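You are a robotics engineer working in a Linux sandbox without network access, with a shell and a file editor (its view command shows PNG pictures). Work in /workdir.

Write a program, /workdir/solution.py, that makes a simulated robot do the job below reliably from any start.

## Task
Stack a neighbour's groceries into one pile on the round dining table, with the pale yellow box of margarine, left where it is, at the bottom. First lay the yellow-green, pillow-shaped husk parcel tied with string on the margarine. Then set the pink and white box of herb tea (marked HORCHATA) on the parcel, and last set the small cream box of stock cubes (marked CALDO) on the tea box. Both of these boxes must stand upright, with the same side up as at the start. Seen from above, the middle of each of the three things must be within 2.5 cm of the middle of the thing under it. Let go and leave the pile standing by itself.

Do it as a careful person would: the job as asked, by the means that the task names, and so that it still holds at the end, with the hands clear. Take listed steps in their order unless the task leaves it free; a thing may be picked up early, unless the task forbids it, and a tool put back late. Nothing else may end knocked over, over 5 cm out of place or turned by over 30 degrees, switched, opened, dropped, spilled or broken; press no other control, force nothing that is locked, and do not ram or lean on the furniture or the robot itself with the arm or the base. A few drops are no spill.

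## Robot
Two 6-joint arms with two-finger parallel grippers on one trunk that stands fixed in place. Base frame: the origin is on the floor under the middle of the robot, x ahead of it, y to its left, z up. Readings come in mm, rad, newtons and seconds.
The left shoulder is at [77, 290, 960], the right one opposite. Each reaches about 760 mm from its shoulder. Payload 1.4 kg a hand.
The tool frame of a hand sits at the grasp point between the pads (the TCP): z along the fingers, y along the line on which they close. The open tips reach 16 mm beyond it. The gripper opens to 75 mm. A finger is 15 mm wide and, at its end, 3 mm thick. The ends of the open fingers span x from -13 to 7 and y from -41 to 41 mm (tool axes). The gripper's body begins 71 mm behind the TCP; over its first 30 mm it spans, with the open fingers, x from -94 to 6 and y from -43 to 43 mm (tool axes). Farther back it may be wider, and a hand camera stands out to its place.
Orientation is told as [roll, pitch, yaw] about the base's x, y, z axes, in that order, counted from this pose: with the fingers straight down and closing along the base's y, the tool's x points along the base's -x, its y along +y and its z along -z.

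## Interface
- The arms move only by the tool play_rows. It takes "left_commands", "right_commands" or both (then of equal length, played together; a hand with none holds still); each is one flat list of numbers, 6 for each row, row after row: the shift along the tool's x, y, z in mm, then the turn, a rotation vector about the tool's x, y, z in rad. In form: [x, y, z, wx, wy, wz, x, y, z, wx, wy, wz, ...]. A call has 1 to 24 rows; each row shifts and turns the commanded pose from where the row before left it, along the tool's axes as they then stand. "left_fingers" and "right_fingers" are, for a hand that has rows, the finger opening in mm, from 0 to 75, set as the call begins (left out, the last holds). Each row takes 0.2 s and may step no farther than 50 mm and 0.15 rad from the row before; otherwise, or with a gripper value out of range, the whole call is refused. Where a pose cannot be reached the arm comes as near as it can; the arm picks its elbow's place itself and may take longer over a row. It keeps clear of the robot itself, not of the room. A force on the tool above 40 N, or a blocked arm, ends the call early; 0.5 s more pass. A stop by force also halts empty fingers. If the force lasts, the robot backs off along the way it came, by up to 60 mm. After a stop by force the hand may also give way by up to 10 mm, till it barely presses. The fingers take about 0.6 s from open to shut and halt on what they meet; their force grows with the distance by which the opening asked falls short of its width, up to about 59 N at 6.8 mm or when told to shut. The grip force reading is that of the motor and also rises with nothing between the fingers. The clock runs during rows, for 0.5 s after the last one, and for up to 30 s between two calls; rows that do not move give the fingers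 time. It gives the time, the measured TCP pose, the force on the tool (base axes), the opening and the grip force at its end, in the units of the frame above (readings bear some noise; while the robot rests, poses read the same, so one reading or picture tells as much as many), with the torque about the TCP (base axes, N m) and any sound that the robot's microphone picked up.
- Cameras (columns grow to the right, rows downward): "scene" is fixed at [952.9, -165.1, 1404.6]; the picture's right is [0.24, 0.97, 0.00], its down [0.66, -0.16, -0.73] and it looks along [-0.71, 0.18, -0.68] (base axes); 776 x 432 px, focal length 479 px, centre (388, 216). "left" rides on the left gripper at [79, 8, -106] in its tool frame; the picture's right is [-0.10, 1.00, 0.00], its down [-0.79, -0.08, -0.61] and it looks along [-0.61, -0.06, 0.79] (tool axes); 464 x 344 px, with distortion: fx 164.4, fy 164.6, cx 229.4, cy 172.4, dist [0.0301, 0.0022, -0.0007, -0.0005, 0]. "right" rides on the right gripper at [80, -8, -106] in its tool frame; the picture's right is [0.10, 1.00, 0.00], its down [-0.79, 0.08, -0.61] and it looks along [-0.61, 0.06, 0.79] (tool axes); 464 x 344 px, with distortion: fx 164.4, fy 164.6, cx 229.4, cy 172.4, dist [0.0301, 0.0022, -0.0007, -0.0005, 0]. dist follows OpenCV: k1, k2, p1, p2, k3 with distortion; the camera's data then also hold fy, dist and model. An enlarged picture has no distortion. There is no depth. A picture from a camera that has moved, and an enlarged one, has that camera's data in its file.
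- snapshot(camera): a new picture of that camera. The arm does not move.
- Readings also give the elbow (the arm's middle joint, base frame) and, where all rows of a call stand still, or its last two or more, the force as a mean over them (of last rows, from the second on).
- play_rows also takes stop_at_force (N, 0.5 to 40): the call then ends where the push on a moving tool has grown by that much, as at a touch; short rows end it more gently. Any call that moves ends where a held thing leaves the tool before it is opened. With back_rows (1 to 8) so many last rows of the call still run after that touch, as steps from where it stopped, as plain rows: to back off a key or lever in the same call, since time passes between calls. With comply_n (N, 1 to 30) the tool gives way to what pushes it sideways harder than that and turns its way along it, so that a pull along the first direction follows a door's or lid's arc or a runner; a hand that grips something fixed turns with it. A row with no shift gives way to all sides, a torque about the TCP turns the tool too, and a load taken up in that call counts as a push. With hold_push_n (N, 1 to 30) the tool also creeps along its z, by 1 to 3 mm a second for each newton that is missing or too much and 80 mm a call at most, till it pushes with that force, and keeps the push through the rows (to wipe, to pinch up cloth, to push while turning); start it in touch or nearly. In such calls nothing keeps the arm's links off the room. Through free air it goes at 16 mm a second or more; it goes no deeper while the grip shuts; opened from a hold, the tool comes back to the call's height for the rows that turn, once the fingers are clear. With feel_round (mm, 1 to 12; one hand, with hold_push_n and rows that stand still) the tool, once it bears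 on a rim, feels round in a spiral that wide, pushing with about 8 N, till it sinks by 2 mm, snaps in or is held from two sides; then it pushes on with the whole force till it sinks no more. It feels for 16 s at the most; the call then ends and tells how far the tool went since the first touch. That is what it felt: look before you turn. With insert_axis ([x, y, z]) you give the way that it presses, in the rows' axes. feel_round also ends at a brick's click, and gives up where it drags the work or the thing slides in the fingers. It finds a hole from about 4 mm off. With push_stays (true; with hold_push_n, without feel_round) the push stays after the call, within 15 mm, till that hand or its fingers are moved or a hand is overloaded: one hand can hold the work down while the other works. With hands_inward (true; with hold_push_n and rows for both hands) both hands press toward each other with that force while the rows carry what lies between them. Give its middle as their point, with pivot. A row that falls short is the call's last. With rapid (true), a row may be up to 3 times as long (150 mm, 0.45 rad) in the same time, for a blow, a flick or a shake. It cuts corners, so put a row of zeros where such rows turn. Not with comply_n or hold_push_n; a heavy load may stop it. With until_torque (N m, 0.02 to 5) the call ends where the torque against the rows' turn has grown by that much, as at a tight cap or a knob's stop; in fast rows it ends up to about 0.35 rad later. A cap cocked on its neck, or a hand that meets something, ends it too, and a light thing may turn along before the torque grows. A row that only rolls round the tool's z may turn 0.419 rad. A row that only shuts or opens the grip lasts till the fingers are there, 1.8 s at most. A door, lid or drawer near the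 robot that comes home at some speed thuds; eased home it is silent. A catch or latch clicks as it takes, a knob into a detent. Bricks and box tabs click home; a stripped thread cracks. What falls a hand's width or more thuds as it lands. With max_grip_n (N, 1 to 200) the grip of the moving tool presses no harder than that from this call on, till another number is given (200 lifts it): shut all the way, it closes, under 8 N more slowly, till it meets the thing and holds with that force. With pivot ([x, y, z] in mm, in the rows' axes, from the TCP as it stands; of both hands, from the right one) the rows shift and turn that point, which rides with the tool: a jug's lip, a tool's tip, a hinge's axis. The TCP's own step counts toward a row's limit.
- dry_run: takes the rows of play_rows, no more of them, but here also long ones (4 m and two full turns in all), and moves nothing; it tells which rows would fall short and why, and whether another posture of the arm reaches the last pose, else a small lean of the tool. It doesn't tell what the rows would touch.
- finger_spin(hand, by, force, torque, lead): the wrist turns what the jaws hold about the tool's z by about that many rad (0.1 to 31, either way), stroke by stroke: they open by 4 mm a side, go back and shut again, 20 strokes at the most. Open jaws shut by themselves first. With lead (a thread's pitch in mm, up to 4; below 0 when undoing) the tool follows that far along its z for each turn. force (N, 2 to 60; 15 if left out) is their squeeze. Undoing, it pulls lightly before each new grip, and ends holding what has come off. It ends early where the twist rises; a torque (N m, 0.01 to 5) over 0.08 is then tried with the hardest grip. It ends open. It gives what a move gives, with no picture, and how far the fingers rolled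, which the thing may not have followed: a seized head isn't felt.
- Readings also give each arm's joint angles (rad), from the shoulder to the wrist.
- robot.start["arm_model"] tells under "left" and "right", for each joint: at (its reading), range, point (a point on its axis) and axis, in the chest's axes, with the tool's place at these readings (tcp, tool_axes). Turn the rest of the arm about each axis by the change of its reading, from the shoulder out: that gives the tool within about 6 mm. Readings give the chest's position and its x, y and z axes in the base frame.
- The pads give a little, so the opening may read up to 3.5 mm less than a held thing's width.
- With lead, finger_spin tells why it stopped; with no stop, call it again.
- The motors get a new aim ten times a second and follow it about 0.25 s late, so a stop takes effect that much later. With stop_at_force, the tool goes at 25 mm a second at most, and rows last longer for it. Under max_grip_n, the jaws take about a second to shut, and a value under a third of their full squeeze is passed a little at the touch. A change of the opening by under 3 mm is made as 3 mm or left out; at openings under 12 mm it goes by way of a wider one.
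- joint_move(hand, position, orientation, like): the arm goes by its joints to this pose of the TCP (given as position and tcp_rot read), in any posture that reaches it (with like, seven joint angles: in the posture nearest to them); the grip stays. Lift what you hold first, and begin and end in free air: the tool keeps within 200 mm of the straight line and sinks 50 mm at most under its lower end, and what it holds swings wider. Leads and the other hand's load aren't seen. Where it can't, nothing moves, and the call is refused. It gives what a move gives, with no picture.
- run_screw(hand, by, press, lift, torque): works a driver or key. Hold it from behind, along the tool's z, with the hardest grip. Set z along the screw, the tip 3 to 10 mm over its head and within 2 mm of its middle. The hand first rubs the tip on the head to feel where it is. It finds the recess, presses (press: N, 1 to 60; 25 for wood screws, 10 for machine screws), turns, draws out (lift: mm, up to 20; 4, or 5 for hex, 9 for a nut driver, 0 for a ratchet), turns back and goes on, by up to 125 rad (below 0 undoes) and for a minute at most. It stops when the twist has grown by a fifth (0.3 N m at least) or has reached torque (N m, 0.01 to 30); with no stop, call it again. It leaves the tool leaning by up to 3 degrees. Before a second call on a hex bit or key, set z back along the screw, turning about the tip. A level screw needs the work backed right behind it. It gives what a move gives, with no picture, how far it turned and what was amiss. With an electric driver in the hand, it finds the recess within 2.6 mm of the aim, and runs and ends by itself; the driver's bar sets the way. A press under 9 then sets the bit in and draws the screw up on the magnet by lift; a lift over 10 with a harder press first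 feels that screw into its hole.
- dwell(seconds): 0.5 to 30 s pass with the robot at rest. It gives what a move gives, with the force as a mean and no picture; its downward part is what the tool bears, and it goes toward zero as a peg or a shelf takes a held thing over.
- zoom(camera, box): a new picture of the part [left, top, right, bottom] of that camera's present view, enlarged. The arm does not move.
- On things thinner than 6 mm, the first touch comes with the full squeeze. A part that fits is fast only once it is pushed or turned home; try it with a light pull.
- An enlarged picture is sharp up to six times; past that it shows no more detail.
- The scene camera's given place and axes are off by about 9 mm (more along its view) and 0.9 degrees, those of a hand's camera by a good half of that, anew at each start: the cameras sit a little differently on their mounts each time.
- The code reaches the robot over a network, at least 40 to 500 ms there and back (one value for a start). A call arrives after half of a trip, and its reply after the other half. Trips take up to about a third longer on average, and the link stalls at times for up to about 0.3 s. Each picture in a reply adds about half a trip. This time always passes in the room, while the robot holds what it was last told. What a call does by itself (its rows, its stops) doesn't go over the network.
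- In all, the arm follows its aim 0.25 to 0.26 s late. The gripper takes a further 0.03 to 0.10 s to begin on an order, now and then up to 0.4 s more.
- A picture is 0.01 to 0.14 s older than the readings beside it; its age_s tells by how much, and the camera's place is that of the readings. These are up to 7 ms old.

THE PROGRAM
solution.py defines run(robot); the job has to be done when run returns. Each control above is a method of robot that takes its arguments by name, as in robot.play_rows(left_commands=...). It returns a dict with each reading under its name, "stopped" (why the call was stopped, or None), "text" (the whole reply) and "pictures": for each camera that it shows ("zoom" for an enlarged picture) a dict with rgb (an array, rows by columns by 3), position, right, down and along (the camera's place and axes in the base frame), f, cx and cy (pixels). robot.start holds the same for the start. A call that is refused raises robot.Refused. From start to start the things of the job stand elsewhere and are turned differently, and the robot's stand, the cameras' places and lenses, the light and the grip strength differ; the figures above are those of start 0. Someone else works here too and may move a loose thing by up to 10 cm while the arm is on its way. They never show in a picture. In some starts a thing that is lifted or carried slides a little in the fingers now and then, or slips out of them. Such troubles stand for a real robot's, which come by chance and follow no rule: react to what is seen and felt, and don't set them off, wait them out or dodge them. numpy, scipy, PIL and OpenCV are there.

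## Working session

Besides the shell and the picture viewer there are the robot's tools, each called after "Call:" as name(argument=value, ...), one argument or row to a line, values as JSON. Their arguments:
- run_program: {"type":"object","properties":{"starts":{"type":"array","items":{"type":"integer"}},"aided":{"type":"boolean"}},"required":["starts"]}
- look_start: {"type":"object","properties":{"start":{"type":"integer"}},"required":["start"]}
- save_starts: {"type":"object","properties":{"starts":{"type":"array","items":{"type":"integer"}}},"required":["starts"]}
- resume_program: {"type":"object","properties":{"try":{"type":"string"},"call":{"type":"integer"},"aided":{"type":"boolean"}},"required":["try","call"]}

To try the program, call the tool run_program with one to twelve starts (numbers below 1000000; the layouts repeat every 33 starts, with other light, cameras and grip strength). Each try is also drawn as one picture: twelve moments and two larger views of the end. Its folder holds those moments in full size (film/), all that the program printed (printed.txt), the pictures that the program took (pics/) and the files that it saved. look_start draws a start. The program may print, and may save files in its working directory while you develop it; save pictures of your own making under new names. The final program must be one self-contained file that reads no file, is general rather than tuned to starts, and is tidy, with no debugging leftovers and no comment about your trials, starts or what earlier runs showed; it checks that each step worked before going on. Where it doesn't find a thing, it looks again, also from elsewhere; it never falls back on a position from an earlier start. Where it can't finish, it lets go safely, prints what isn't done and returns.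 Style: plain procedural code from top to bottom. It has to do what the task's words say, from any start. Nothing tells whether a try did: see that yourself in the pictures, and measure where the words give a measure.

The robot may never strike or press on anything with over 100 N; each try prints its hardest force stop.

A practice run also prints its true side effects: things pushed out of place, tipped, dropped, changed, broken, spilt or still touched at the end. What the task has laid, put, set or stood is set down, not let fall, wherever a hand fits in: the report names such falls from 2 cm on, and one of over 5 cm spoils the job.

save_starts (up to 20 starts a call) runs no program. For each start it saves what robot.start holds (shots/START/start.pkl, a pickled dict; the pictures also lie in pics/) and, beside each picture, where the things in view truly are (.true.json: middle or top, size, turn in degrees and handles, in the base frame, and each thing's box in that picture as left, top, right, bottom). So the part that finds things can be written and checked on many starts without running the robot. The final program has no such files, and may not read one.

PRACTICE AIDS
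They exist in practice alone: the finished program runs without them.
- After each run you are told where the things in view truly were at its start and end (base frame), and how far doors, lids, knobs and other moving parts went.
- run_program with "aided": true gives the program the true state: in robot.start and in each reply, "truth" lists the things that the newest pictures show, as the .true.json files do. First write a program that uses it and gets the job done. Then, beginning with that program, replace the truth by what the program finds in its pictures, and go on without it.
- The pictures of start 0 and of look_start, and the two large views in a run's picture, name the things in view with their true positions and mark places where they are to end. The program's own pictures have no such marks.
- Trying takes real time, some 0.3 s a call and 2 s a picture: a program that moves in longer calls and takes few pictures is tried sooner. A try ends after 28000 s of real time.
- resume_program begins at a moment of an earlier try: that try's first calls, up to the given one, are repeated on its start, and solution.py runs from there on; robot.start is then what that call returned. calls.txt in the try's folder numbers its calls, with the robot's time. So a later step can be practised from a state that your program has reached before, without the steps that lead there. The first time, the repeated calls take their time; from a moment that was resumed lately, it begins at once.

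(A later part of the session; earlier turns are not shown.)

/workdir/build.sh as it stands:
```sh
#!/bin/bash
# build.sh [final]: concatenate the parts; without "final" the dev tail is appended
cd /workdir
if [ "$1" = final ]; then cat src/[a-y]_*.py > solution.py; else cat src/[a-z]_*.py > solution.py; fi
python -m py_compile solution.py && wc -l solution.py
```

```bash
cd /workdir && cat src/h_plan.py src/z_dev.py
```

```text
# ---------------------------------------------------------------- planning

def backed(tool, distance):
    return tool @ frame(p=np.multiply.outer(distance, -UP))


def grasps(name):
    """Ways to take a thing across its width: tool poses in its frame, and their costs."""
    length, _, height = SIZE[name]
    flip, tilt, along, shallow = np.array(list(itertools.product(
        (0, 180), range(-30, 61, 5), (0, -0.15, 0.15, -0.3, 0.3), (0,) if name == "parcel" else (0, 1, 2)))).T
    depth = GRIP_DEPTH[name] - 8 * shallow
    pads = frame(turn("ZY", np.c_[flip, -tilt]) @ FINGERS_DOWN, np.c_[along * length, 0 * along, height / 2 - depth])
    return pads @ frame(p=(2, 0, -6)), ((tilt - 25) / 25) ** 2 + 2 * (along * length / 15) ** 2 + shallow ** 2


def strain(arm, tools):
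    """The cost of working at tool poses near an arm's limits."""
    margins = [reach_margin(arm, as_read(arm, T)) for T in (tools, raised(tools, 45), backed(tools, 80))]
    return 20 * shortfall(np.min(margins, 0), 25)


def release_opening(name):
    return min(OPEN, SIZE[name][1] + 25)


def landings(name, site, things):
    """A thing's upright poses on a site, which is another thing or a point on the table, and their costs."""
    yaws = np.arange(0, 360, 10.0)
    if isinstance(site, str):
        below = things[site]
        spot, first = [*below[:2, 3], top_of(site, below)], np.degrees(np.arctan2(below[1, 0], below[0, 0]))
        costs = 0.5 * np.sin(np.radians(yaws)) ** 2
    else:
        spot, first, costs = site, 0.0, 0 * yaws
    return frame(turn("z", first + yaws[:, None]), spot + SIZE[name][2] / 2 * UP), costs


def plan_landing(arm, name, hold, site, things):
    """The cheapest pose in which to leave a thing on a site, and its cost."""
    goals, costs = landings(name, site, things)
    beside = {other: pose for other, pose in things.items()
              if other != name and top_of(other, pose) > foot_of(name, goals[0]) + 1}
    hands = backed((goals @ hold)[:, None], np.array([0, 40]))
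    room = np.minimum(clearance(hands, hand_balls(release_opening(name)), beside).min(1),
                      clearance(goals, load_balls(name, np.eye(4)), beside))
    costs = costs + strain(arm, goals @ hold) + 20 * shortfall(room, 14)
    return {"goal": goals[costs.argmin()], "cost": costs.min()}


def plan_move(arms, name, site, things):
    """The cheapest way to take a thing and to leave it on a site."""
    start, others = things[name], {other: pose for other, pose in things.items() if other != name}
    holds, costs = grasps(name)
    balls = hand_balls(OPEN)
    costs = costs + 20 * shortfall(clearance(start @ holds, balls[balls[:, 3] > 0], {name: start}), 6)
    costs = costs + 10 * HOPELESS * len(carried_by(things, name))
    openings = np.unique(np.minimum(OPEN, SIZE[name][1] + np.array([9, 14, 20, 28])))
    approach = backed((start @ holds)[:, None], np.array([0, 25, 50]))
    crowding = np.array([20 * shortfall(clearance(approach, hand_balls(opening), others).min(1), 14)
                         + 20 * shortfall(opening - SIZE[name][1], 16) - 0.01 * opening for opening in openings])
    plans = []
    for arm in arms:
        taking = costs + crowding.min(0) + 0.01 * OPEN + strain(arm, start @ holds)
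        leaving = strain(arm, landings(name, site, things)[0] @ holds[:, None]).min(1)
        for i in np.argsort(taking + leaving)[:12]:
            landing = plan_landing(arm, name, holds[i], site, things)
            plans.append({"arm": arm, "name": name, "site": site, "hold": holds[i], "goal": landing["goal"],
                          "opening": openings[crowding[:, i].argmin()], "cost": taking[i] + landing["cost"]})
    return min(plans, key=lambda plan: plan["cost"])


def left_to_do(things):
    """The things that don't stand on the pile as they should yet, each with the one it belongs on."""
    pairs = list(zip(PILE[1:], PILE))
    while pairs and all(name in things for name in pairs[0]):
        name, below = pairs[0]
        if name not in carried_by(things, below) or np.linalg.norm((things[name] - things[below])[:2, 3]) > WELL_CENTRED:
            break
        pairs.pop(0)
    return pairs


def plan_pile(arms, things):
    """Plans for all that is left to do, in its order."""
    things, plans = dict(things), []
    for name, below in left_to_do(things):
        plans.append(plan_move(arms, name, below, things))
        things[name] = plans[-1]["goal"]
    return plans


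def next_move(job):
    """Plan the next step of the pile, or else to put a thing aside if that makes the rest much easier."""
    arms, things = job["arms"].values(), job["things"]
    direct = plan_pile(arms, things)
    best, least = direct[0], sum(plan["cost"] for plan in direct)
    if max(plan["cost"] for plan in direct) > 6:
        for name, _ in left_to_do(things):
            asides = sorted((plan_move(arms, name, spot, things) for spot in job["spots"]), key=lambda plan: plan["cost"])
            for aside in asides[:4]:
                total = 3 + aside["cost"] + sum(plan["cost"] for plan in plan_pile(arms, {**things, name: aside["goal"]}))
                if total < least:
                    best, least = aside, total
    if best["cost"] > HOPELESS:
        raise Setback(f"there is no safe way to move the {best['name']}")
    return best


# ---- DEV TAIL (not part of the final program)
import pickle as _pk, time as _tm, traceback as _tb
np.set_printoptions(precision=1,suppress=True,linewidth=220)
_N={'humita in its husk':'parcel','box of margarine':'margarine','box of herb tea':'tea','box of stock cubes':'cubes'}
_L=open('dev.txt','w');_J={};_R=[];_TR={};_cnt=[0,0]
def _note(*a): print(f'[{_cnt[0]}]',*a,file=_L,flush=True)
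def _truth(L): return {_N[t['name']]:frame(turn('z',t['yaw']+90*(_N[t['name']]=='parcel')),[*t['centre'][:2],sum(t['foot_top_z'])/2]) for t in L if t['name'] in _N}
class _Proxy:
    def __init__(s,r): s._r=r;s.start=r.start;s.Refused=r.Refused;_TR.update(_truth(r.start.get('truth') or []));_R.append(('start',{},r.start))
    def __getattr__(s,k):
        def f(**kw):
            _cnt[0]+=1;r=getattr(s._r,k)(**kw);_R.append((k,kw,r))
            if r.get('truth'):
                _TR.update(_truth(r['truth']))
                if k!='play_rows': _note('   truth',' '.join(f"{_N[t['name']][0]}{t['centre'][:2]}z{t['foot_top_z'][0]}y{t['yaw']}t{t['tilt']}" for t in r['truth'] if t['name'] in _N))
            if k=='play_rows':
                h='left' if 'left_commands' in kw else 'right'
                if r['stopped'] or h+'_fingers' in kw or not any(kw[h+'_commands']): _note('   rows',h,{a:b for a,b in kw.items() if 'commands' not in a},'w',r[h+'_gripper_width'],'F',r[h+'_finger_force'],r['stopped'] or '')
                x=[a for a in r if not(a.startswith(('left_','right_','chest','left joints','right joints')) or a in('clock','stopped','text','taken','truth','pictures'))]
                if x: _note('   extra',{a:r[a] for a in x})
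            return r
        return f
def _wrap(name,after):
    if name not in globals(): return
    f=globals()[name]
    def g(*a,**k):
        t=_tm.process_time();pre=after(None,'pre',*a,**k);r=f(*a,**k);after((pre,r,_tm.process_time()-t),'post',*a,**k);return r
    globals()[name]=g
def _draw(view,items,tag):
    k=2 if view['rgb'].shape[1]<500 else 1
    im=cv2.resize((255*(view['rgb'][:,:,::-1]/255)**.75).astype(np.uint8),None,fx=k,fy=k,interpolation=cv2.INTER_CUBIC)
    for n,T,col in items:
        P,_,face=outline(n,place(inv(T),view['pose'][None,:3,3])[0],6.)
        for u in pixels(view,place(inv(view['pose'])@T,P[face])):
            if abs(u).max()<3000: cv2.circle(im,tuple(int(v) for v in ((u+.5)*k-.5)*4),4,col,-1,cv2.LINE_AA,2)
    cv2.putText(im,f'{_cnt[0]} {tag}',(5,im.shape[0]-10),0,.8,(0,255,0),2);_cnt[1]+=1
    cv2.imwrite(f'dev_{_cnt[0]:03d}_{_cnt[1]:03d}.jpg',im)
def _f(x,w,job,arm,wp,stride):
    if w=='pre': return tool_pose(arm)
    T=tool_pose(arm);G=wp[-1];r=_R[-1][2]
    _note('follow',arm['hand'][0],'d',(G-x[0])[:3,3],'err',(T-G)[:3,3],step_of(T@inv(G))[3:],'z%.1f'%T[2,3],'F',r[arm['hand']+'_ft_force'],'w%.1f'%arm['opening'],'m%.0f'%reach_margin(arm,arm['read']))
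_wrap('follow',_f)
def _f(x,w,job,arm,view,spreads):
    if w=='pre': return tool_pose(arm)
    T,fits,poses=x[1];seen={k:(fits[k],poses[k]) for k in fits};view=dict(view,pose=T@arm['mount'])
    _note('FIX',arm['hand'][0],spreads[0][0],'chg',(T-x[0])[:3,3],step_of(T@inv(x[0]))[3:],'shift',(T-arm['read'])[:3,3],step_of(T@inv(arm['read']))[3:],' '.join('%s%.2f'%(k[0],v[0]) for k,v in seen.items()),'%.1fs'%x[2])
    _draw(view,[(n,seen[n][1] if n in seen else P,(0,0,255)) for n,P in job['things'].items()]+([(arm['holds'],T@arm['grip'],(255,0,0))] if arm['holds'] else []),'fix')
_wrap('locate_hand',_f)
def _f(x,w,arm,view):
    if w=='pre': return arm['grip'].copy()
    T=tool_pose(arm)@arm['grip']
    _note('LOAD',arm['holds'],'chg',step_of(arm['grip']@inv(x[0])),'%.2f'%x[1],'at',T[:3,3],'foot%.1f'%(T[2,3]-SIZE[arm['holds']][2]/2),'tilt%.1f'%np.degrees(np.arccos(min(1,T[2,2]))))
    _draw(dict(view,pose=arm['mount']),[(arm['holds'],arm['grip'],(255,0,0))],'load')
_wrap('locate_load',_f)
def _yaw(T): return np.degrees(np.arctan2(T[1,0],T[0,0]))
def _pl(p): return (p['name'],p['arm']['hand'],'to',p['site'],'cost%.1f'%p['cost'],'tilt%.0f'%(np.degrees(np.arccos(-p['hold'][2,2]))*np.sign(-p['hold'][2,0])),p['hold'][:3,3],p['opening'],'yaw%.0f'%_yaw(p['goal']))
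def _th(job): return ' '.join('%s%s%.0f~%.1f'%(k[0],v[:3,3],_yaw(v),job['doubt'][k]) for k,v in job['things'].items())
def _f(x,w,job,plan):
    _note('=== PICK' if w=='pre' else 'picked',*_pl(plan))
_wrap('pick_up',_f)
def _f(x,w,job,arm,site):
    if w=='pre': _note('=== SET',arm['holds'],site)
    else: _note('things',_th(job))
_wrap('set_down',_f)
def _f(x,w,job,view,*a):
    if w=='post': _note('SCENE',_th(job),'%.1fs'%x[2]);_draw(view,[(n,P,(0,0,255)) for n,P in job['things'].items()],'scene')
_wrap('confirm',_f)
def _f(x,w,view,name,*a):
    if w=='post': _note('search',name,'%.2f'%x[1][0],None if x[1][1] is None else x[1][1][:3,3],'%.1fs'%x[2])
_wrap('search',_f)
def _f(x,w,job):
    if w=='post': _note('spots',*[p[:2].round() for p in x[1]],'%.1fs'%x[2])
_wrap('free_spots',_f)
def _f(x,w,arm,name,hold,site,things):
    if w=='post' and arm['holds']: _note('landing cost %.1f yaw %.0f'%(x[1]['cost'],_yaw(x[1]['goal'])))
_wrap('plan_landing',_f)
def _f(x,w,arm,goal,things):
    if w=='post':
        P,room=x[1];_note('route n%d room %.0f..%.0f..%.0f margin %.0f top %.0f endlift %.0f %.1fs'%(len(P),room[0],room.min(),room[-1],reach_margin(arm,as_read(arm,P)).min(),P[:,2,3].max(),P[-1,2,3]-goal[2,3],x[2]))
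_wrap('route',_f)
_run=run;_print=print
def print(*a,**k):
    if 'file' not in k: _note('PRINT',*a)
    _print(*a,**k)
def run(robot):
    try: _run(_Proxy(robot))
    except Exception: _note(_tb.format_exc());raise
    finally: _pk.dump(_R,open('log.pkl','wb'))
```

```bash
cd /workdir && cat src/k_job.py
```

```text
# ---------------------------------------------------------------- handling

def pick_up(job, plan):
    """Take a thing, steering by the hand's camera, and lift it a little."""
    arm, name, things = plan["arm"], plan["name"], job["things"]

    def grasp(distance):
        return backed(things[name] @ plan["hold"], distance)

    def check(spreads, least):
        if not look(job, arm, spreads, name, least):
            del things[name]
            raise Setback(f"the {name} is no longer where it was")

    travel(job, arm, raised(grasp(60), 55))
    check(WIDE, GOOD_FIT)
    plan.update(plan_move([arm], name, plan["site"], things))
    if abs(arm["opening"] - plan["opening"]) > 3:
        set_fingers(job, arm, plan["opening"])
    clear = (SIZE[name][2] / 2 + 28 - plan["hold"][2, 3]) / -plan["hold"][2, 2]
    travel(job, arm, grasp(clear + 30))
    settle(job, arm, grasp(clear), 4)
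    check(NEAR, FAIR_FIT)
    settle(job, arm, grasp(clear - 5), 2.5)
    for distance in (0.55 * clear, 10, 3):
        follow(job, arm, [grasp(distance)], 6)
    check(FINE, FAIR_FIT)
    if settle(job, arm, grasp(0), 2.5, 3) > 9:
        raise Setback(f"the fingers did not get round the {name}")
    set_fingers(job, arm, 0, max_grip_n=GRIP_FORCE[name])
    play(job, arm, np.zeros((3, 6)))
    if abs(arm["opening"] - SIZE[name][1]) > 8:
        raise Setback(f"the fingers missed the {name}")
    off_plan = step_of(inv(tool_pose(arm)) @ things.pop(name) @ plan["hold"])
    arm["holds"], arm["grip"] = name, nudge(off_plan * [1, 0, 1, 0, 1, 0]) @ inv(plan["hold"])
    settle(job, arm, raised(tool_pose(arm), 30), 8)
    locate_load(arm, hand_view(job, arm))


def viewpoint(job, arm, tool, names):
    """A pose above and beside a tool pose from which the camera sees much of some things, past its load."""
    def merit(pose):
        bodies = bodies_in(dict(arm["view"], pose=pose @ arm["mount"]), job, hand_and_load(arm, pose), 0.15)
        shown = sum(len(bodies[name][1]) for name in names if name in bodies)
        return (shown - 0.15 * distance(pose, tool_pose(arm))
                - 300 * shortfall(reach_margin(arm, as_read(arm, pose)), 30))

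    return max((raised(tool @ frame(p=(0, side, -back)), 45) for side in (-90, 0, 90) for back in (0, 50)), key=merit)


def lower_until_it_rests(job, arm, height):
    """Sink in small steps until the hand stops following or feels that its load is borne."""
    gaps = [tool_pose(arm)[2, 3] - height]
    while gaps[-1] > -14 and len(gaps) < 14:
        follow(job, arm, [raised(tool_pose(arm), -np.clip(gaps[-1], 3, 6))], 3)
        gaps.append(tool_pose(arm)[2, 3] - height)
        slowed = gaps[-1] < 2 and gaps[-2] - gaps[-1] < 1.5
        stuck = len(gaps) > 3 and gaps[-4] - gaps[-1] < 3
        if slowed or stuck or arm["borne"] > 3.5:
            return
    raise Setback(f"the {arm['holds']} did not come to rest")


def let_go(job, arm, opening):
    arm["holds"] = None
    set_fingers(job, arm, opening)
    follow(job, arm, [backed(tool_pose(arm), 95)], 12)


def set_down(job, arm, site):
    """Set the held thing on a site, steering by the hand's camera, let go and look how it stands."""
    name, things = arm["holds"], job["things"]
    below = site if isinstance(site, str) else None

    def tool_above(gap):
        goal = frame(landing["goal"][:3, :3], landings(name, site, things)[0][0, :3, 3])
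        return raised(goal @ inv(arm["grip"]), gap)

    def check(spreads, least):
        if not look(job, arm, spreads, below, least):
            raise Setback(f"the {below} is no longer where it was")

    landing = plan_landing(arm, name, inv(arm["grip"]), site, things)
    if below:
        travel(job, arm, viewpoint(job, arm, tool_above(0), PILE[:PILE.index(name)]))
        check(WIDE, 0.9 * GOOD_FIT)
        landing = plan_landing(arm, name, inv(arm["grip"]), site, things)
        if landing["cost"] > HOPELESS:
            raise Setback(f"the {name} can't be set on the {below} as it is held")
    travel(job, arm, tool_above(35))
    check(NEAR, NO_FIT if below else GOOD_FIT)
    for _ in range(3):
        settle(job, arm, tool_above(18), 3, 3)
        check(FINE, NO_FIT)
        for gap in (10, 5):
            follow(job, arm, [tool_above(gap)], 5)
        check(FINE, NO_FIT)
        askew = np.linalg.norm(step_of(inv(tool_pose(arm)) @ tool_above(0))[3:])
        if np.linalg.norm((tool_pose(arm) - tool_above(0))[:2, 3]) < (6 if below else 15) and askew < 6:
            break
    lower_until_it_rests(job, arm, tool_above(0)[2, 3])
    middle = (tool_pose(arm) @ arm["grip"])[:2, 3]
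    things[name] = frame(landing["goal"][:3, :3], [*middle, landing["goal"][2, 3]])
    job["doubt"][name] = UNSURE
    let_go(job, arm, release_opening(name))
    look(job, arm, NEAR, name, FAIR_FIT)
    job["doubt"][name] += 1


def back_out(job, plan):
    """After a setback: put what the hand still holds on the table, and draw the hand clear."""
    arm, things = plan["arm"], job["things"]
    for _ in range(3):
        try:
            play(job, arm, np.zeros((3, 6)))
            if not arm["holds"]:
                break
            site = min(job["spots"] + [plan["origin"]], key=lambda spot: plan_landing(
                arm, arm["holds"], inv(arm["grip"]), spot, things)["cost"])
            return set_down(job, arm, site)
        except Setback as trouble:
            print(trouble)
    let_go(job, arm, plan["opening"])


def move_thing(job, plan):
    arm, pose = plan["arm"], job["things"][plan["name"]]
    plan["origin"] = np.r_[pose[:2, 3], foot_of(plan["name"], pose)]
    for swing, other in zip(LOOKOUTS[0], job["arms"].values()):
        if other is not arm:
            park(job, other, swing)
    try:
        pick_up(job, plan)
        set_down(job, arm, plan["site"])
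    except Setback as trouble:
        print(trouble)
        back_out(job, plan)
        job["doubt"] = dict.fromkeys(PILE, UNSURE)


# ---------------------------------------------------------------- the job

def set_up(robot):
    """What is known at the start: the arms, how their cameras sit, and what the scene camera shows."""
    job = {"robot": robot, "arms": {hand: arm_geometry(robot.start, hand) for hand in HANDS},
           "things": {}, "doubt": {}, "spots": [],
           "scene": make_view(robot.start["pictures"]["scene"]), "scene_error": np.eye(4), "scene_set": False}
    take_readings(job, robot.start)
    for hand, arm in job["arms"].items():
        view = make_view(robot.start["pictures"][hand])
        arm.update(hand=hand, holds=None, twist=np.eye(3), shift=np.zeros(3), view=view,
                   nominal=inv(arm["read"]) @ view["pose"])
        calibrate_mount(arm, view)
    scan_scene(job)
    return job


def run(robot):
    job = set_up(robot)
    things, idle_rounds = job["things"], 0
    for moves_left in range(MOST_MOVES, -1, -1):
        try:
            survey(job)
            if not left_to_do(things) or moves_left == 0:
                break
            missing = [name for name in PILE if name not in things]
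            if missing:
                raise Setback("not found: " + ", ".join(missing))
            job["spots"] = free_spots(job)
            move_thing(job, next_move(job))
        except (Setback, robot.Refused) as trouble:
            print(trouble)
            idle_rounds += 1
            if idle_rounds == 4:
                break
    for name, below in left_to_do(things):
        print(f"Not done: setting the {name} on the {below}.")
    if not left_to_do(things):
        print("The pile stands.")
```

```bash
cd /workdir && ./build.sh && cat dev/stat.py dev/sh.py
```

```text
1269 solution.py
import sys,re,glob
# stat.py RUN : loads, supports at the site, per start
run=int(sys.argv[1])
for f in sorted(glob.glob(f'/workdir/runs/{run:03d}_start*/dev.txt'),key=lambda f:int(f.split('start')[1].split('/')[0])):
    o=f.split('start')[1].split('/')[0]+':';site=None;tgt=None
    for l in open(f):
        if '=== PICK' in l: tgt=l.split()[3][0];site=None;o+=f' |{tgt.upper()} '
        if '=== SET' in l: site=l.split()[4][0];o+=' >'+site+' '
        if 'SCENE' in l: tgt=site=None
        m=re.search(r'LOAD (\w+) chg \[(.*?)\] (\S+)',l)
        if m and 'L' in sys.argv[2]:
            big=max(abs(float(x)) for x in m[2].split());o+=m[3][2:]+('(%.0f@%s)'%(big,l[1:l.index(']')]) if big>3.5 else '')+' '
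        if ' FIX ' in l and 'F' in sys.argv[2] and (site or tgt):
            m=re.search(r' %s(-?\d\.\d\d)'%(site or tgt),l) if site!='[' else None;o+=(m[1].replace('0.','') if m else '_')+' '
    print(o)
import sys,glob,cv2,numpy as np
# sh.py run start:call[,call...] ...   -> dev/v.png
run=sys.argv[1];ims=[]
for a in sys.argv[2:]:
    s,cs=a.split(':')
    for c in cs.split(','):
        f=sorted(glob.glob(f'/workdir/runs/{int(run):03d}_start{s}/dev_{int(c):03d}_*.jpg'))[-1]
        im=cv2.resize(cv2.imread(f),(696,516),interpolation=cv2.INTER_AREA);cv2.putText(im,s,(5,25),0,.8,(0,255,255),2);ims.append(im)
n=3 if len(ims)>4 else 2
while len(ims)%n: ims.append(ims[0]*0)
cv2.imwrite('/workdir/dev/v.png',np.vstack([np.hstack(ims[i:i+n]) for i in range(0,len(ims),n)]))
```

Call:
run_program(
  starts=[20,0,12,15,22,25,27,29,19,23,24,26],
  aided=true,
)

```text
start 20: the program ran to its end; ended at 374 s after 153 calls; force stops 0; side effects: none; picture: runs/009_start20/film.png
truly, at the start (base frame, mm): humita in its husk middle [622.0, -221.0, 774.0], turned -45.0 degrees; box of margarine middle [516.0, -47.0, 782.0], turned 80.0 degrees; box of herb tea middle [281.0, 251.0, 795.0], turned -45.0 degrees; box of stock cubes middle [421.0, 15.0, 785.0], turned -45.0 degrees
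truly, at the end (base frame, mm): humita in its husk middle [513.0, -47.0, 819.0], turned -10.0 degrees; box of margarine middle [516.0, -47.0, 782.0], turned 80.0 degrees; box of herb tea middle [513.0, -48.0, 868.0], turned -100.0 degrees; box of stock cubes middle [516.0, -48.0, 928.0], turned 71.0 degrees
the tea is no longer where it was
The pile stands.

start 0: the program ran to its end; ended at 540 s after 199 calls; force stops 0; side effects: none; picture: runs/009_start0/film.png
truly, at the start (base frame, mm): humita in its husk middle [576.0, -172.0, 774.0], turned -45.0 degrees; box of margarine middle [516.0, -21.0, 782.0], turned -45.0 degrees; box of herb tea middle [412.0, 117.0, 795.0], turned -45.0 degrees; box of stock cubes middle [545.0, 38.0, 785.0], turned -45.0 degrees
truly, at the end (base frame, mm): humita in its husk middle [513.0, -19.0, 819.0], turned -105.0 degrees; box of margarine middle [516.0, -21.0, 782.0], turned -45.0 degrees; box of herb tea middle [510.0, -19.0, 868.0], turned -35.0 degrees; box of stock cubes middle [508.0, -20.0, 928.0], turned -35.0 degrees
the cubes slipped out of the fingers
the cubes is no longer where it was
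The pile stands.

start 12: the program ran to its end; ended at 377 s after 163 calls; force stops 0; side effects: none; picture: runs/009_start12/film.png
truly, at the start (base frame, mm): humita in its husk middle [491.0, -200.0, 774.0], turned -45.0 degrees; box of margarine middle [408.0, 19.0, 782.0], turned -137.0 degrees; box of herb tea middle [340.0, 139.0, 795.0], turned -45.0 degrees; box of stock cubes middle [542.0, 8.0, 785.0], turned -45.0 degrees
truly, at the end (base frame, mm): humita in its husk middle [410.0, 18.0, 819.0], turned -47.0 degrees; box of margarine middle [408.0, 19.0, 782.0], turned -137.0 degrees; box of herb tea middle [410.0, 18.0, 868.0], turned 23.0 degrees; box of stock cubes middle [410.0, 16.0, 928.0], turned 23.0 degrees
The pile stands.

start 15: the program ran to its end; ended at 360 s after 157 calls; force stops 0; side effects: none; picture: runs/009_start15/film.png
truly, at the start (base frame, mm): humita in its husk middle [544.0, -152.0, 774.0], turned -45.0 degrees; box of margarine middle [399.0, -33.0, 782.0], turned -49.0 degrees; box of herb tea middle [262.0, 129.0, 795.0], turned -45.0 degrees; box of stock cubes middle [433.0, 51.0, 785.0], turned -45.0 degrees
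truly, at the end (base frame, mm): humita in its husk middle [399.0, -33.0, 819.0], turned 31.0 degrees; box of margarine middle [399.0, -33.0, 782.0], turned -49.0 degrees; box of herb tea middle [401.0, -34.0, 868.0], turned -59.0 degrees; box of stock cubes middle [400.0, -36.0, 928.0], turned -60.0 degrees
The pile stands.

start 22: the program ran to its end; ended at 479 s after 180 calls; force stops 0; side effects: none; picture: runs/009_start22/film.png
truly, at the start (base frame, mm): humita in its husk middle [482.0, -218.0, 774.0], turned -45.0 degrees; box of margarine middle [378.0, 60.0, 782.0], turned 61.0 degrees; box of herb tea middle [269.0, 244.0, 795.0], turned -45.0 degrees; box of stock cubes middle [499.0, 16.0, 785.0], turned -45.0 degrees; hardboard table mat middle [715.0, 251.0, 762.0], turned -7.0 degrees
truly, at the end (base frame, mm): humita in its husk middle [378.0, 61.0, 819.0], turned -29.0 degrees; box of margarine middle [378.0, 60.0, 782.0], turned 61.0 degrees; box of herb tea middle [381.0, 61.0, 868.0], turned -119.0 degrees; box of stock cubes middle [380.0, 60.0, 928.0], turned -119.0 degrees
the cubes is no longer where it was
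The pile stands.

start 25: the program ran to its end; ended at 456 s after 175 calls; force stops 0; side effects: none; picture: runs/009_start25/film.png
truly, at the start (base frame, mm): humita in its husk middle [721.0, -242.0, 774.0], turned -45.0 degrees; box of margarine middle [590.0, -68.0, 782.0], turned -77.0 degrees; box of herb tea middle [370.0, 197.0, 795.0], turned -45.0 degrees; box of stock cubes middle [453.0, 68.0, 785.0], turned -45.0 degrees
truly, at the end (base frame, mm): humita in its husk middle [596.0, -68.0, 819.0], turned -7.0 degrees; box of margarine middle [590.0, -68.0, 782.0], turned -77.0 degrees; box of herb tea middle [595.0, -67.0, 868.0], turned -47.0 degrees; box of stock cubes middle [594.0, -65.0, 928.0], turned 173.0 degrees
the cubes is no longer where it was
The pile stands.

start 27: the program ran to its end; ended at 387 s after 168 calls; force stops 0; side effects: none; picture: runs/009_start27/film.png
truly, at the start (base frame, mm): humita in its husk middle [235.0, -385.0, 774.0], turned -90.0 degrees; box of margarine middle [277.0, -303.0, 782.0], turned -168.0 degrees; box of herb tea middle [282.0, 38.0, 795.0], turned -90.0 degrees; box of stock cubes middle [292.0, -197.0, 785.0], turned -90.0 degrees; tin of tuna middle [507.0, -475.0, 855.0], turned -98.0 degrees; tin of tuna middle [507.0, -475.0, 817.0], turned -71.0 degrees; tin of tuna middle [507.0, -475.0, 779.0], turned -90.0 degrees
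truly, at the end (base frame, mm): humita in its husk middle [279.0, -303.0, 819.0], turned -79.0 degrees; box of margarine middle [277.0, -302.0, 782.0], turned -169.0 degrees; box of herb tea middle [279.0, -303.0, 868.0], turned -169.0 degrees; box of stock cubes middle [278.0, -302.0, 928.0], turned -169.0 degrees; tin of tuna middle [507.0, -475.0, 855.0], turned -98.0 degrees; tin of tuna middle [507.0, -475.0, 817.0], turned -71.0 degrees; tin of tuna middle [507.0, -475.0, 779.0], turned -90.0 degrees
the parcel is no longer where it was
The pile stands.

start 29: the program ran to its end; ended at 334 s after 131 calls; force stops 0; side effects: none; picture: runs/009_start29/film.png
truly, at the start (base frame, mm): humita in its husk middle [494.0, -61.0, 774.0], turned -45.0 degrees; box of margarine middle [339.0, 94.0, 782.0], turned 29.0 degrees; box of herb tea middle [235.0, 219.0, 795.0], turned -45.0 degrees; box of stock cubes middle [464.0, 45.0, 785.0], turned -45.0 degrees; hardboard table mat middle [679.0, 287.0, 762.0], turned -7.0 degrees
truly, at the end (base frame, mm): humita in its husk middle [339.0, 95.0, 819.0], turned -62.0 degrees; box of margarine middle [339.0, 94.0, 782.0], turned 29.0 degrees; box of herb tea middle [339.0, 93.0, 868.0], turned 28.0 degrees; box of stock cubes middle [338.0, 93.0, 928.0], turned 28.0 degrees
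the cubes is no longer where it was
The pile stands.

start 19: the program ran to its end; ended at 511 s after 180 calls; force stops 0; side effects: stock cubes tipped; stock cubes was dropped, not set down; picture: runs/009_start19/film.png
truly, at the start (base frame, mm): humita in its husk middle [496.0, -108.0, 774.0], turned -45.0 degrees; box of margarine middle [470.0, 19.0, 782.0], turned 48.0 degrees; box of herb tea middle [284.0, 200.0, 795.0], turned -45.0 degrees; box of stock cubes middle [397.0, 108.0, 785.0], turned -45.0 degrees
truly, at the end (base frame, mm): humita in its husk middle [471.0, 17.0, 819.0], turned -43.0 degrees; box of margarine middle [470.0, 19.0, 782.0], turned 48.0 degrees; box of herb tea middle [472.0, 14.0, 868.0], turned 27.0 degrees; box of stock cubes middle [401.0, 77.0, 775.0], turned 23.0 degrees
the cubes slipped out of the fingers
not found: cubes
not found: cubes
not found: cubes
not found: cubes
Not done: setting the cubes on the tea.

start 23: the program ran to its end; ended at 312 s after 136 calls; force stops 0; side effects: none; picture: runs/009_start23/film.png
truly, at the start (base frame, mm): humita in its husk middle [502.0, -44.0, 774.0], turned -45.0 degrees; box of margarine middle [435.0, 26.0, 782.0], turned -129.0 degrees; box of herb tea middle [262.0, 197.0, 795.0], turned -45.0 degrees; box of stock cubes middle [366.0, 118.0, 785.0], turned -45.0 degrees; hardboard table mat middle [679.0, 287.0, 762.0], turned -7.0 degrees
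truly, at the end (base frame, mm): humita in its husk middle [434.0, 27.0, 819.0], turned -39.0 degrees; box of margarine middle [435.0, 26.0, 782.0], turned -129.0 degrees; box of herb tea middle [434.0, 28.0, 868.0], turned -109.0 degrees; box of stock cubes middle [433.0, 30.0, 928.0], turned -99.0 degrees
the parcel is no longer where it was
The pile stands.

start 24: the program ran to its end; ended at 291 s after 120 calls; force stops 0; side effects: none; picture: runs/009_start24/film.png
truly, at the start (base frame, mm): humita in its husk middle [581.0, -219.0, 774.0], turned -45.0 degrees; box of margarine middle [485.0, -18.0, 782.0], turned 161.0 degrees; box of herb tea middle [259.0, 240.0, 795.0], turned -45.0 degrees; box of stock cubes middle [371.0, 165.0, 785.0], turned -45.0 degrees
truly, at the end (base frame, mm): humita in its husk middle [484.0, -17.0, 819.0], turned -109.0 degrees; box of margarine middle [485.0, -19.0, 782.0], turned 161.0 degrees; box of herb tea middle [483.0, -18.0, 868.0], turned -19.0 degrees; box of stock cubes middle [482.0, -19.0, 928.0], turned -19.0 degrees
The pile stands.

start 26: the program ran to its end; ended at 335 s after 136 calls; force stops 0; side effects: none; picture: runs/009_start26/film.png
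truly, at the start (base frame, mm): humita in its husk middle [502.0, -205.0, 774.0], turned -45.0 degrees; box of margarine middle [436.0, -8.0, 782.0], turned -130.0 degrees; box of herb tea middle [314.0, 199.0, 795.0], turned -45.0 degrees; box of stock cubes middle [375.0, 74.0, 785.0], turned -45.0 degrees; hardboard table mat middle [715.0, 251.0, 762.0], turned -7.0 degrees
truly, at the end (base frame, mm): humita in its husk middle [436.0, -7.0, 819.0], turned -40.0 degrees; box of margarine middle [436.0, -8.0, 782.0], turned -130.0 degrees; box of herb tea middle [436.0, -7.0, 868.0], turned -109.0 degrees; box of stock cubes middle [437.0, -7.0, 928.0], turned 71.0 degrees
the cubes is no longer where it was
The pile stands.
```

```bash
cd /workdir && cut -c1-200 runs/009_start19/dev.txt | awk '/=== PICK cubes/{f=1} f' | head -70; python dev/stat.py 9 L
```

```text
[78] === PICK cubes left to tea cost0.3 tilt30 [ 4.7 -0.   1.2] 58.0 yaw-174
[78] route n21 room 162..70..70 margin 49 top 998 endlift 0 0.4s
[79] follow l d [ 125.1 -319.5 -105.1] err [1.3 1.1 6.3] [-0.4 -0.3  0.5] z899.5 F [0.3, 0.1, 1.3] w74.4 m136
[80]    truth p[471.0, 17.0]z805.0y-43.0t0 m[470.0, 19.0]z760.0y48.0t0 t[472.0, 14.0]z833.0y27.0t0 c[397.0, 108.0]z760.0y-45.0t0
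[80] FIX l 14 chg [ 1.8 -3.4  0.8] [ 0.1 -0.  -0.2] shift [ 5.1 13.7 -5.2] [ 1.6  2.9 -1.4] m0.70 c0.92 p0.59 t0.86 1.6s
[81]    rows left {'left_fingers': 58.0} w 59.5 F 0.2 
[81] route n3 room 74..43..43 margin 114 top 899 endlift 0 0.1s
[82] follow l d [-13.7  14.2 -35.3] err [-0.9 -0.7  1.2] [0.2 0.  0. ] z865.2 F [0.5, -0.1, 1.4] w59.5 m114
[83] follow l d [ 11.3 -10.1 -27.2] err [-1.7  1.5 -0.2] [ 0.2  0.2 -0.4] z837.8 F [-1.6, 2.4, 2.0] w59.5 m114
[84]    truth p[471.0, 17.0]z805.0y-43.0t0 m[470.0, 19.0]z760.0y48.0t0 t[472.0, 14.0]z833.0y27.0t0 c[397.0, 108.0]z760.0y-45.0t0
[84] FIX l 4 chg [-0.2  0.8 -0.1] [-0.2 -0.1 -0. ] shift [ 4.9 14.6 -5.3] [ 1.4  2.9 -1.4] m0.75 c0.86 t0.93 0.3s
[85] follow l d [ 3.3 -5.  -3.1] err [-3.   1.5 -2.7] [ 0.1  0.6 -0.2] z831.0 F [-2.3, 2.3, -0.2] w59.5 m114
[86] follow l d [ 3.  -1.5  2.7] err [ 1.  -0.8 -0.3] [-0.4 -0.2  0.1] z833.4 F [-2.8, 1.3, 0.0] w59.5 m115
[87] follow l d [  6.6  -7.1 -18.7] err [-1.2  0.3  1.2] [ 0.2 -0.1 -0.2] z815.9 F [-2.1, 2.3, 0.6] w59.5 m117
[88] follow l d [  9.1  -8.5 -21. ] err [ 1.5  0.1 -0.2] [-0.2 -0.1  0.3] z794.7 F [-2.5, 1.3, 1.7] w59.5 m121
[89] follow l d [ 1.  -2.7 -5.9] err [ 2.1 -1.2  1.6] [-0.1 -0.3  0.2] z790.4 F [0.4, 0.1, 1.9] w59.5 m123
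[90]    truth p[471.0, 17.0]z805.0y-43.0t0 m[470.0, 19.0]z760.0y48.0t0 t[472.0, 14.0]z833.0y27.0t0 c[397.0, 108.0]z760.0y-45.0t0
[90] FIX l 2 chg [ 0.2  0.3 -1.2] [ 0.   0.1 -0. ] shift [ 5.1 14.9 -6.5] [ 1.5  2.9 -1.4] m0.69 c0.74 0.3s
[91] follow l d [-2.  -0.8 -2.2] err [-0.1 -1.3  1.4] [ 0. -0. -0.] z787.6 F [-1.6, 1.4, 1.1] w59.5 m122
[92]    rows left {'left_fingers': 0.0, 'max_grip_n': 9.0} w 29.1 F 10.6 
[93]    rows left {} w 29.1 F 10.7 
[94] follow l d [ 0.  0. 30.] err [ -6.8   3.8 -12.7] [ 1.3  2.  -0.1] z804.2 F [0.3, 0.6, -4.2] w29.1 m127
[95] follow l d [ 6.8 -3.8 12.7] err [-1.5  1.2 -0.3] [ 0.2  0.3 -0.1] z816.6 F [0.3, 0.3, -4.1] w29.1 m128
[96]    truth p[471.0, 17.0]z805.0y-43.0t0 m[470.0, 19.0]z760.0y48.0t0 t[472.0, 14.0]z833.0y27.0t0 c[395.0, 109.0]z788.0y-45.0t0
[96] LOAD cubes chg [-1.4  0.1  1.3  0.   0.5 -0.1] 0.84 at [399.8 115.9 813.4] foot788.4 tilt0.0
[96] picked cubes left to tea cost0.2 tilt30 [ 4.7 -0.   1.2] 58.0 yaw-164
[96] === SET cubes tea
[96] landing cost 0.0 yaw -164
[96] route n8 room 35..35..51 margin 88 top 975 endlift 0 0.2s
[97]    rows left {} w 0.0 F 0.0 stopped in row 14 (left hand): the held thing left the tool; the commanded pose is now the measured one
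[97]    extra {'heard': 'thud', 'stopped in row 14 (left hand)': 'the held thing left the tool; the commanded pose is now the measured one'}
[97] PRINT the cubes slipped out of the fingers
[98]    rows left {} w 0.0 F 0.0 
[99]    rows left {'left_fingers': 58.0} w 58.0 F 0.1 
[100] follow l d [-50.6  -4.   80.4] err [ 0.7 -1.2 -7.2] [ 0.4  1.  -0.3] z1037.4 F [0.8, 1.3, -1.5] w58.0 m70
[100] route n22 room 126..126..164 margin 47 top 1037 endlift 0 0.3s
[101] follow l d [-117.9  351.3  -37.5] err [-3.   0.3  1.4] [ 0.1 -0.9  0.3] z1001.3 F [-1.8, -2.6, -2.7] w58.0 m48
[102]    truth p[471.0, 17.0]z805.0y-43.0t0 m[470.0, 19.0]z760.0y48.0t0 t[472.0, 14.0]z833.0y27.0t0 c[401.0, 77.0]z760.0y23.0t90
[102] SCENE m[471.3  26.5 782.5]46~1.5 p[475.7  20.  819. ]47~1.5 t[472.8  20.8 868. ]-154~1.5 0.6s
[103]    truth p[471.0, 17.0]z805.0y-43.0t0 m[470.0, 19.0]z760.0y48.0t0 t[472.0, 14.0]z833.0y27.0t0 c[401.0, 77.0]z760.0y23.0t90
[103] search cubes 0.30 [ 213.7 -104.5  785. ] 6.1s
[104]    truth p[471.0, 17.0]z805.0y-43.0t0 m[470.0, 19.0]z760.0y48.0t0 t[472.0, 14.0]z833.0y27.0t0 c[401.0, 77.0]z760.0y23.0t90
[104] search cubes 0.31 [ 249.9 -108.5  785. ] 3.9s
[105]    truth p[471.0, 17.0]z805.0y-43.0t0 m[470.0, 19.0]z760.0y48.0t0 t[472.0, 14.0]z833.0y27.0t0 c[401.0, 77.0]z760.0y23.0t90
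[105] search cubes 0.30 [ 213.7 -104.6  785. ] 5.9s
[105] route n20 room 163..163..182 margin 48 top 1001 endlift 0 0.3s
[106] follow l d [  38.1 -266.6   -1.4] err [-0.4  0.8  4.3] [-0.8  0.1  0. ] z1004.2 F [0.9, 1.8, -0.2] w58.0 m52
[107]    truth p[471.0, 17.0]z805.0y-43.0t0 m[470.0, 19.0]z760.0y48.0t0 t[472.0, 14.0]z833.0y27.0t0 c[401.0, 77.0]z760.0y23.0t90
[107] SCENE m[471.2  26.5 782.5]46~1.5 p[475.7  20.1 819. ]47~1.5 t[472.7  20.9 868. ]-154~1.5 0.3s
[108]    truth p[471.0, 17.0]z805.0y-43.0t0 m[470.0, 19.0]z760.0y48.0t0 t[472.0, 14.0]z833.0y27.0t0 c[401.0, 77.0]z760.0y23.0t90
[108] search cubes 0.28 [ 217.6 -104.9  785. ] 6.2s
[109]    truth p[471.0, 17.0]z805.0y-43.0t0 m[470.0, 19.0]z760.0y48.0t0 t[472.0, 14.0]z833.0y27.0t0 c[401.0, 77.0]z760.0y23.0t90
[109] search cubes 0.33 [ 213.7 -105.   785. ] 3.7s
[110]    truth p[471.0, 17.0]z805.0y-43.0t0 m[470.0, 19.0]z760.0y48.0t0 t[472.0, 14.0]z833.0y27.0t0 c[401.0, 77.0]z760.0y23.0t90
[110] search cubes 0.28 [ 217.6 -104.9  785. ] 4.7s
[111]    truth p[471.0, 17.0]z805.0y-43.0t0 m[470.0, 19.0]z760.0y48.0t0 t[472.0, 14.0]z833.0y27.0t0 c[401.0, 77.0]z760.0y23.0t90
[111] FIX l 14 chg [-0.3  0.2  3.2] [-0.6  0.1  0.2] shift [ 4.9 15.  -3.4] [ 0.8  3.  -1.3] m0.65 t0.78 0.8s
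[112]    truth p[471.0, 17.0]z805.0y-43.0t0 m[470.0, 19.0]z760.0y48.0t0 t[472.0, 14.0]z833.0y27.0t0 c[401.0, 77.0]z760.0y23.0t90
[112] search cubes 0.54 [393.4  92.1 785. ] 2.6s
[112] route n20 room 188..164..164 margin 50 top 1007 endlift 0 0.3s
[113] follow l d [-34.4 265.2  -7.1] err [ 2.6 -0.8  1.3] [ 0.9 -0.1 -0.3] z1001.2 F [2.0, -0.1, 1.9] w58.0 m51
[113] route n22 room 162..162..180 margin 44 top 1000 endlift 0 0.6s
[114] follow r d [ 49.4 285.1   0.5] err [ 1.4 -0.5 -0.9] [ 0.2 -0.   0.1] z999.0 F [3.2, 0.7, 1.4] w75.0 m45
[115]    truth p[471.0, 17.0]z805.0y-43.0t0 m[470.0, 19.0]z760.0y48.0t0 t[472.0, 14.0]z833.0y27.0t0 c[401.0, 77.0]z760.0y23.0t90
[115] SCENE m[471.2  26.6 782.5]46~1.5 p[475.6  20.2 819. ]47~1.5 t[472.6  20.9 868. ]-154~1.5 0.2s
[116]    truth p[471.0, 17.0]z805.0y-43.0t0 m[470.0, 19.0]z760.0y48.0t0 t[472.0, 14.0]z833.0y27.0t0 c[401.0, 77.0]z760.0y23.0t90
[116] search cubes 0.28 [ 217.6 -104.9  785. ] 5.9s
[117]    truth p[471.0, 17.0]z805.0y-43.0t0 m[470.0, 19.0]z760.0y48.0t0 t[472.0, 14.0]z833.0y27.0t0 c[401.0, 77.0]z760.0y23.0t90
[117] search cubes 0.33 [ 213.7 -105.   785. ] 3.1s
[118]    truth p[471.0, 17.0]z805.0y-43.0t0 m[470.0, 19.0]z760.0y48.0t0 t[472.0, 14.0]z833.0y27.0t0 c[401.0, 77.0]z760.0y23.0t90
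0: |C 79(8@27)  >[  |C  |C 89  >[ 77(5@77) 86 86  |P 87  >m 78(6@110) 65(9@113) 74 71  |T 85  >p 70(7@147) 85 86 85  |C 89  >t 73 69 72 68 
12: |C 78  >[ 80 81 77  |P 79  >m 57(5@66) 75 72 76  |T 86  >p 68(6@102) 81 77 81  |C 81  >t 78 78 73 75 
15: |C 80(4@26)  >[ 80(4@28) 84 82  |P 72(7@59)  >m 86 89 88 85  |T 86  >p 90 88 85(4@104) 91  |C 83  >t 82 74 71 68 
19: |P 89  >m 74 80 74 78  |T 84  >p 71 78 80 82  |C 84  >t 
20: |P 86  >m 64 68(4@31) 64(5@33) 72  |T  |T 79  >p 78 79 76 76  |C 87  >t 80 84 76 76 
22: |C  |C 83  >[ 79(5@45) 86 87  |P 86  >m 81 73 77 83  |T 89  >p 77 80 80 81  |C 72  >t 79 80 76 73 
23: |P  |P 83  >m 81 75 74 76  |T 82  >p 77 81 73 76  |C 91  >t 94 83 89 87 
24: |P 88  >m 83 85 81 84  |T 87  >p 71(4@65) 80 82 82  |C 84  >t 73 66 67(5@108) 72 
25: |C  |C 88  >[ 80 81 79 76 77  |P 71  >m 66 75 69 73  |T 75  >p 89 89 87 84  |C 73  >t 66 76 66 66 
26: |P 83  >m 79 79 75 78  |T 84  >p 72 71 71 71  |C  |C 77  >t 85 84 77 77 
27: |C 87  >[ 78 76 76  |P  |P 85  >m 74 82 80 73  |T 78  >p 70 81 79 78  |C 82  >t 73 81 78 74 
29: |C  |P 78(10@37)  >m 77 80 83 79  |T 93  >p 84 89 88 90  |C 81  >t 70(4@117) 68 72 69 
```

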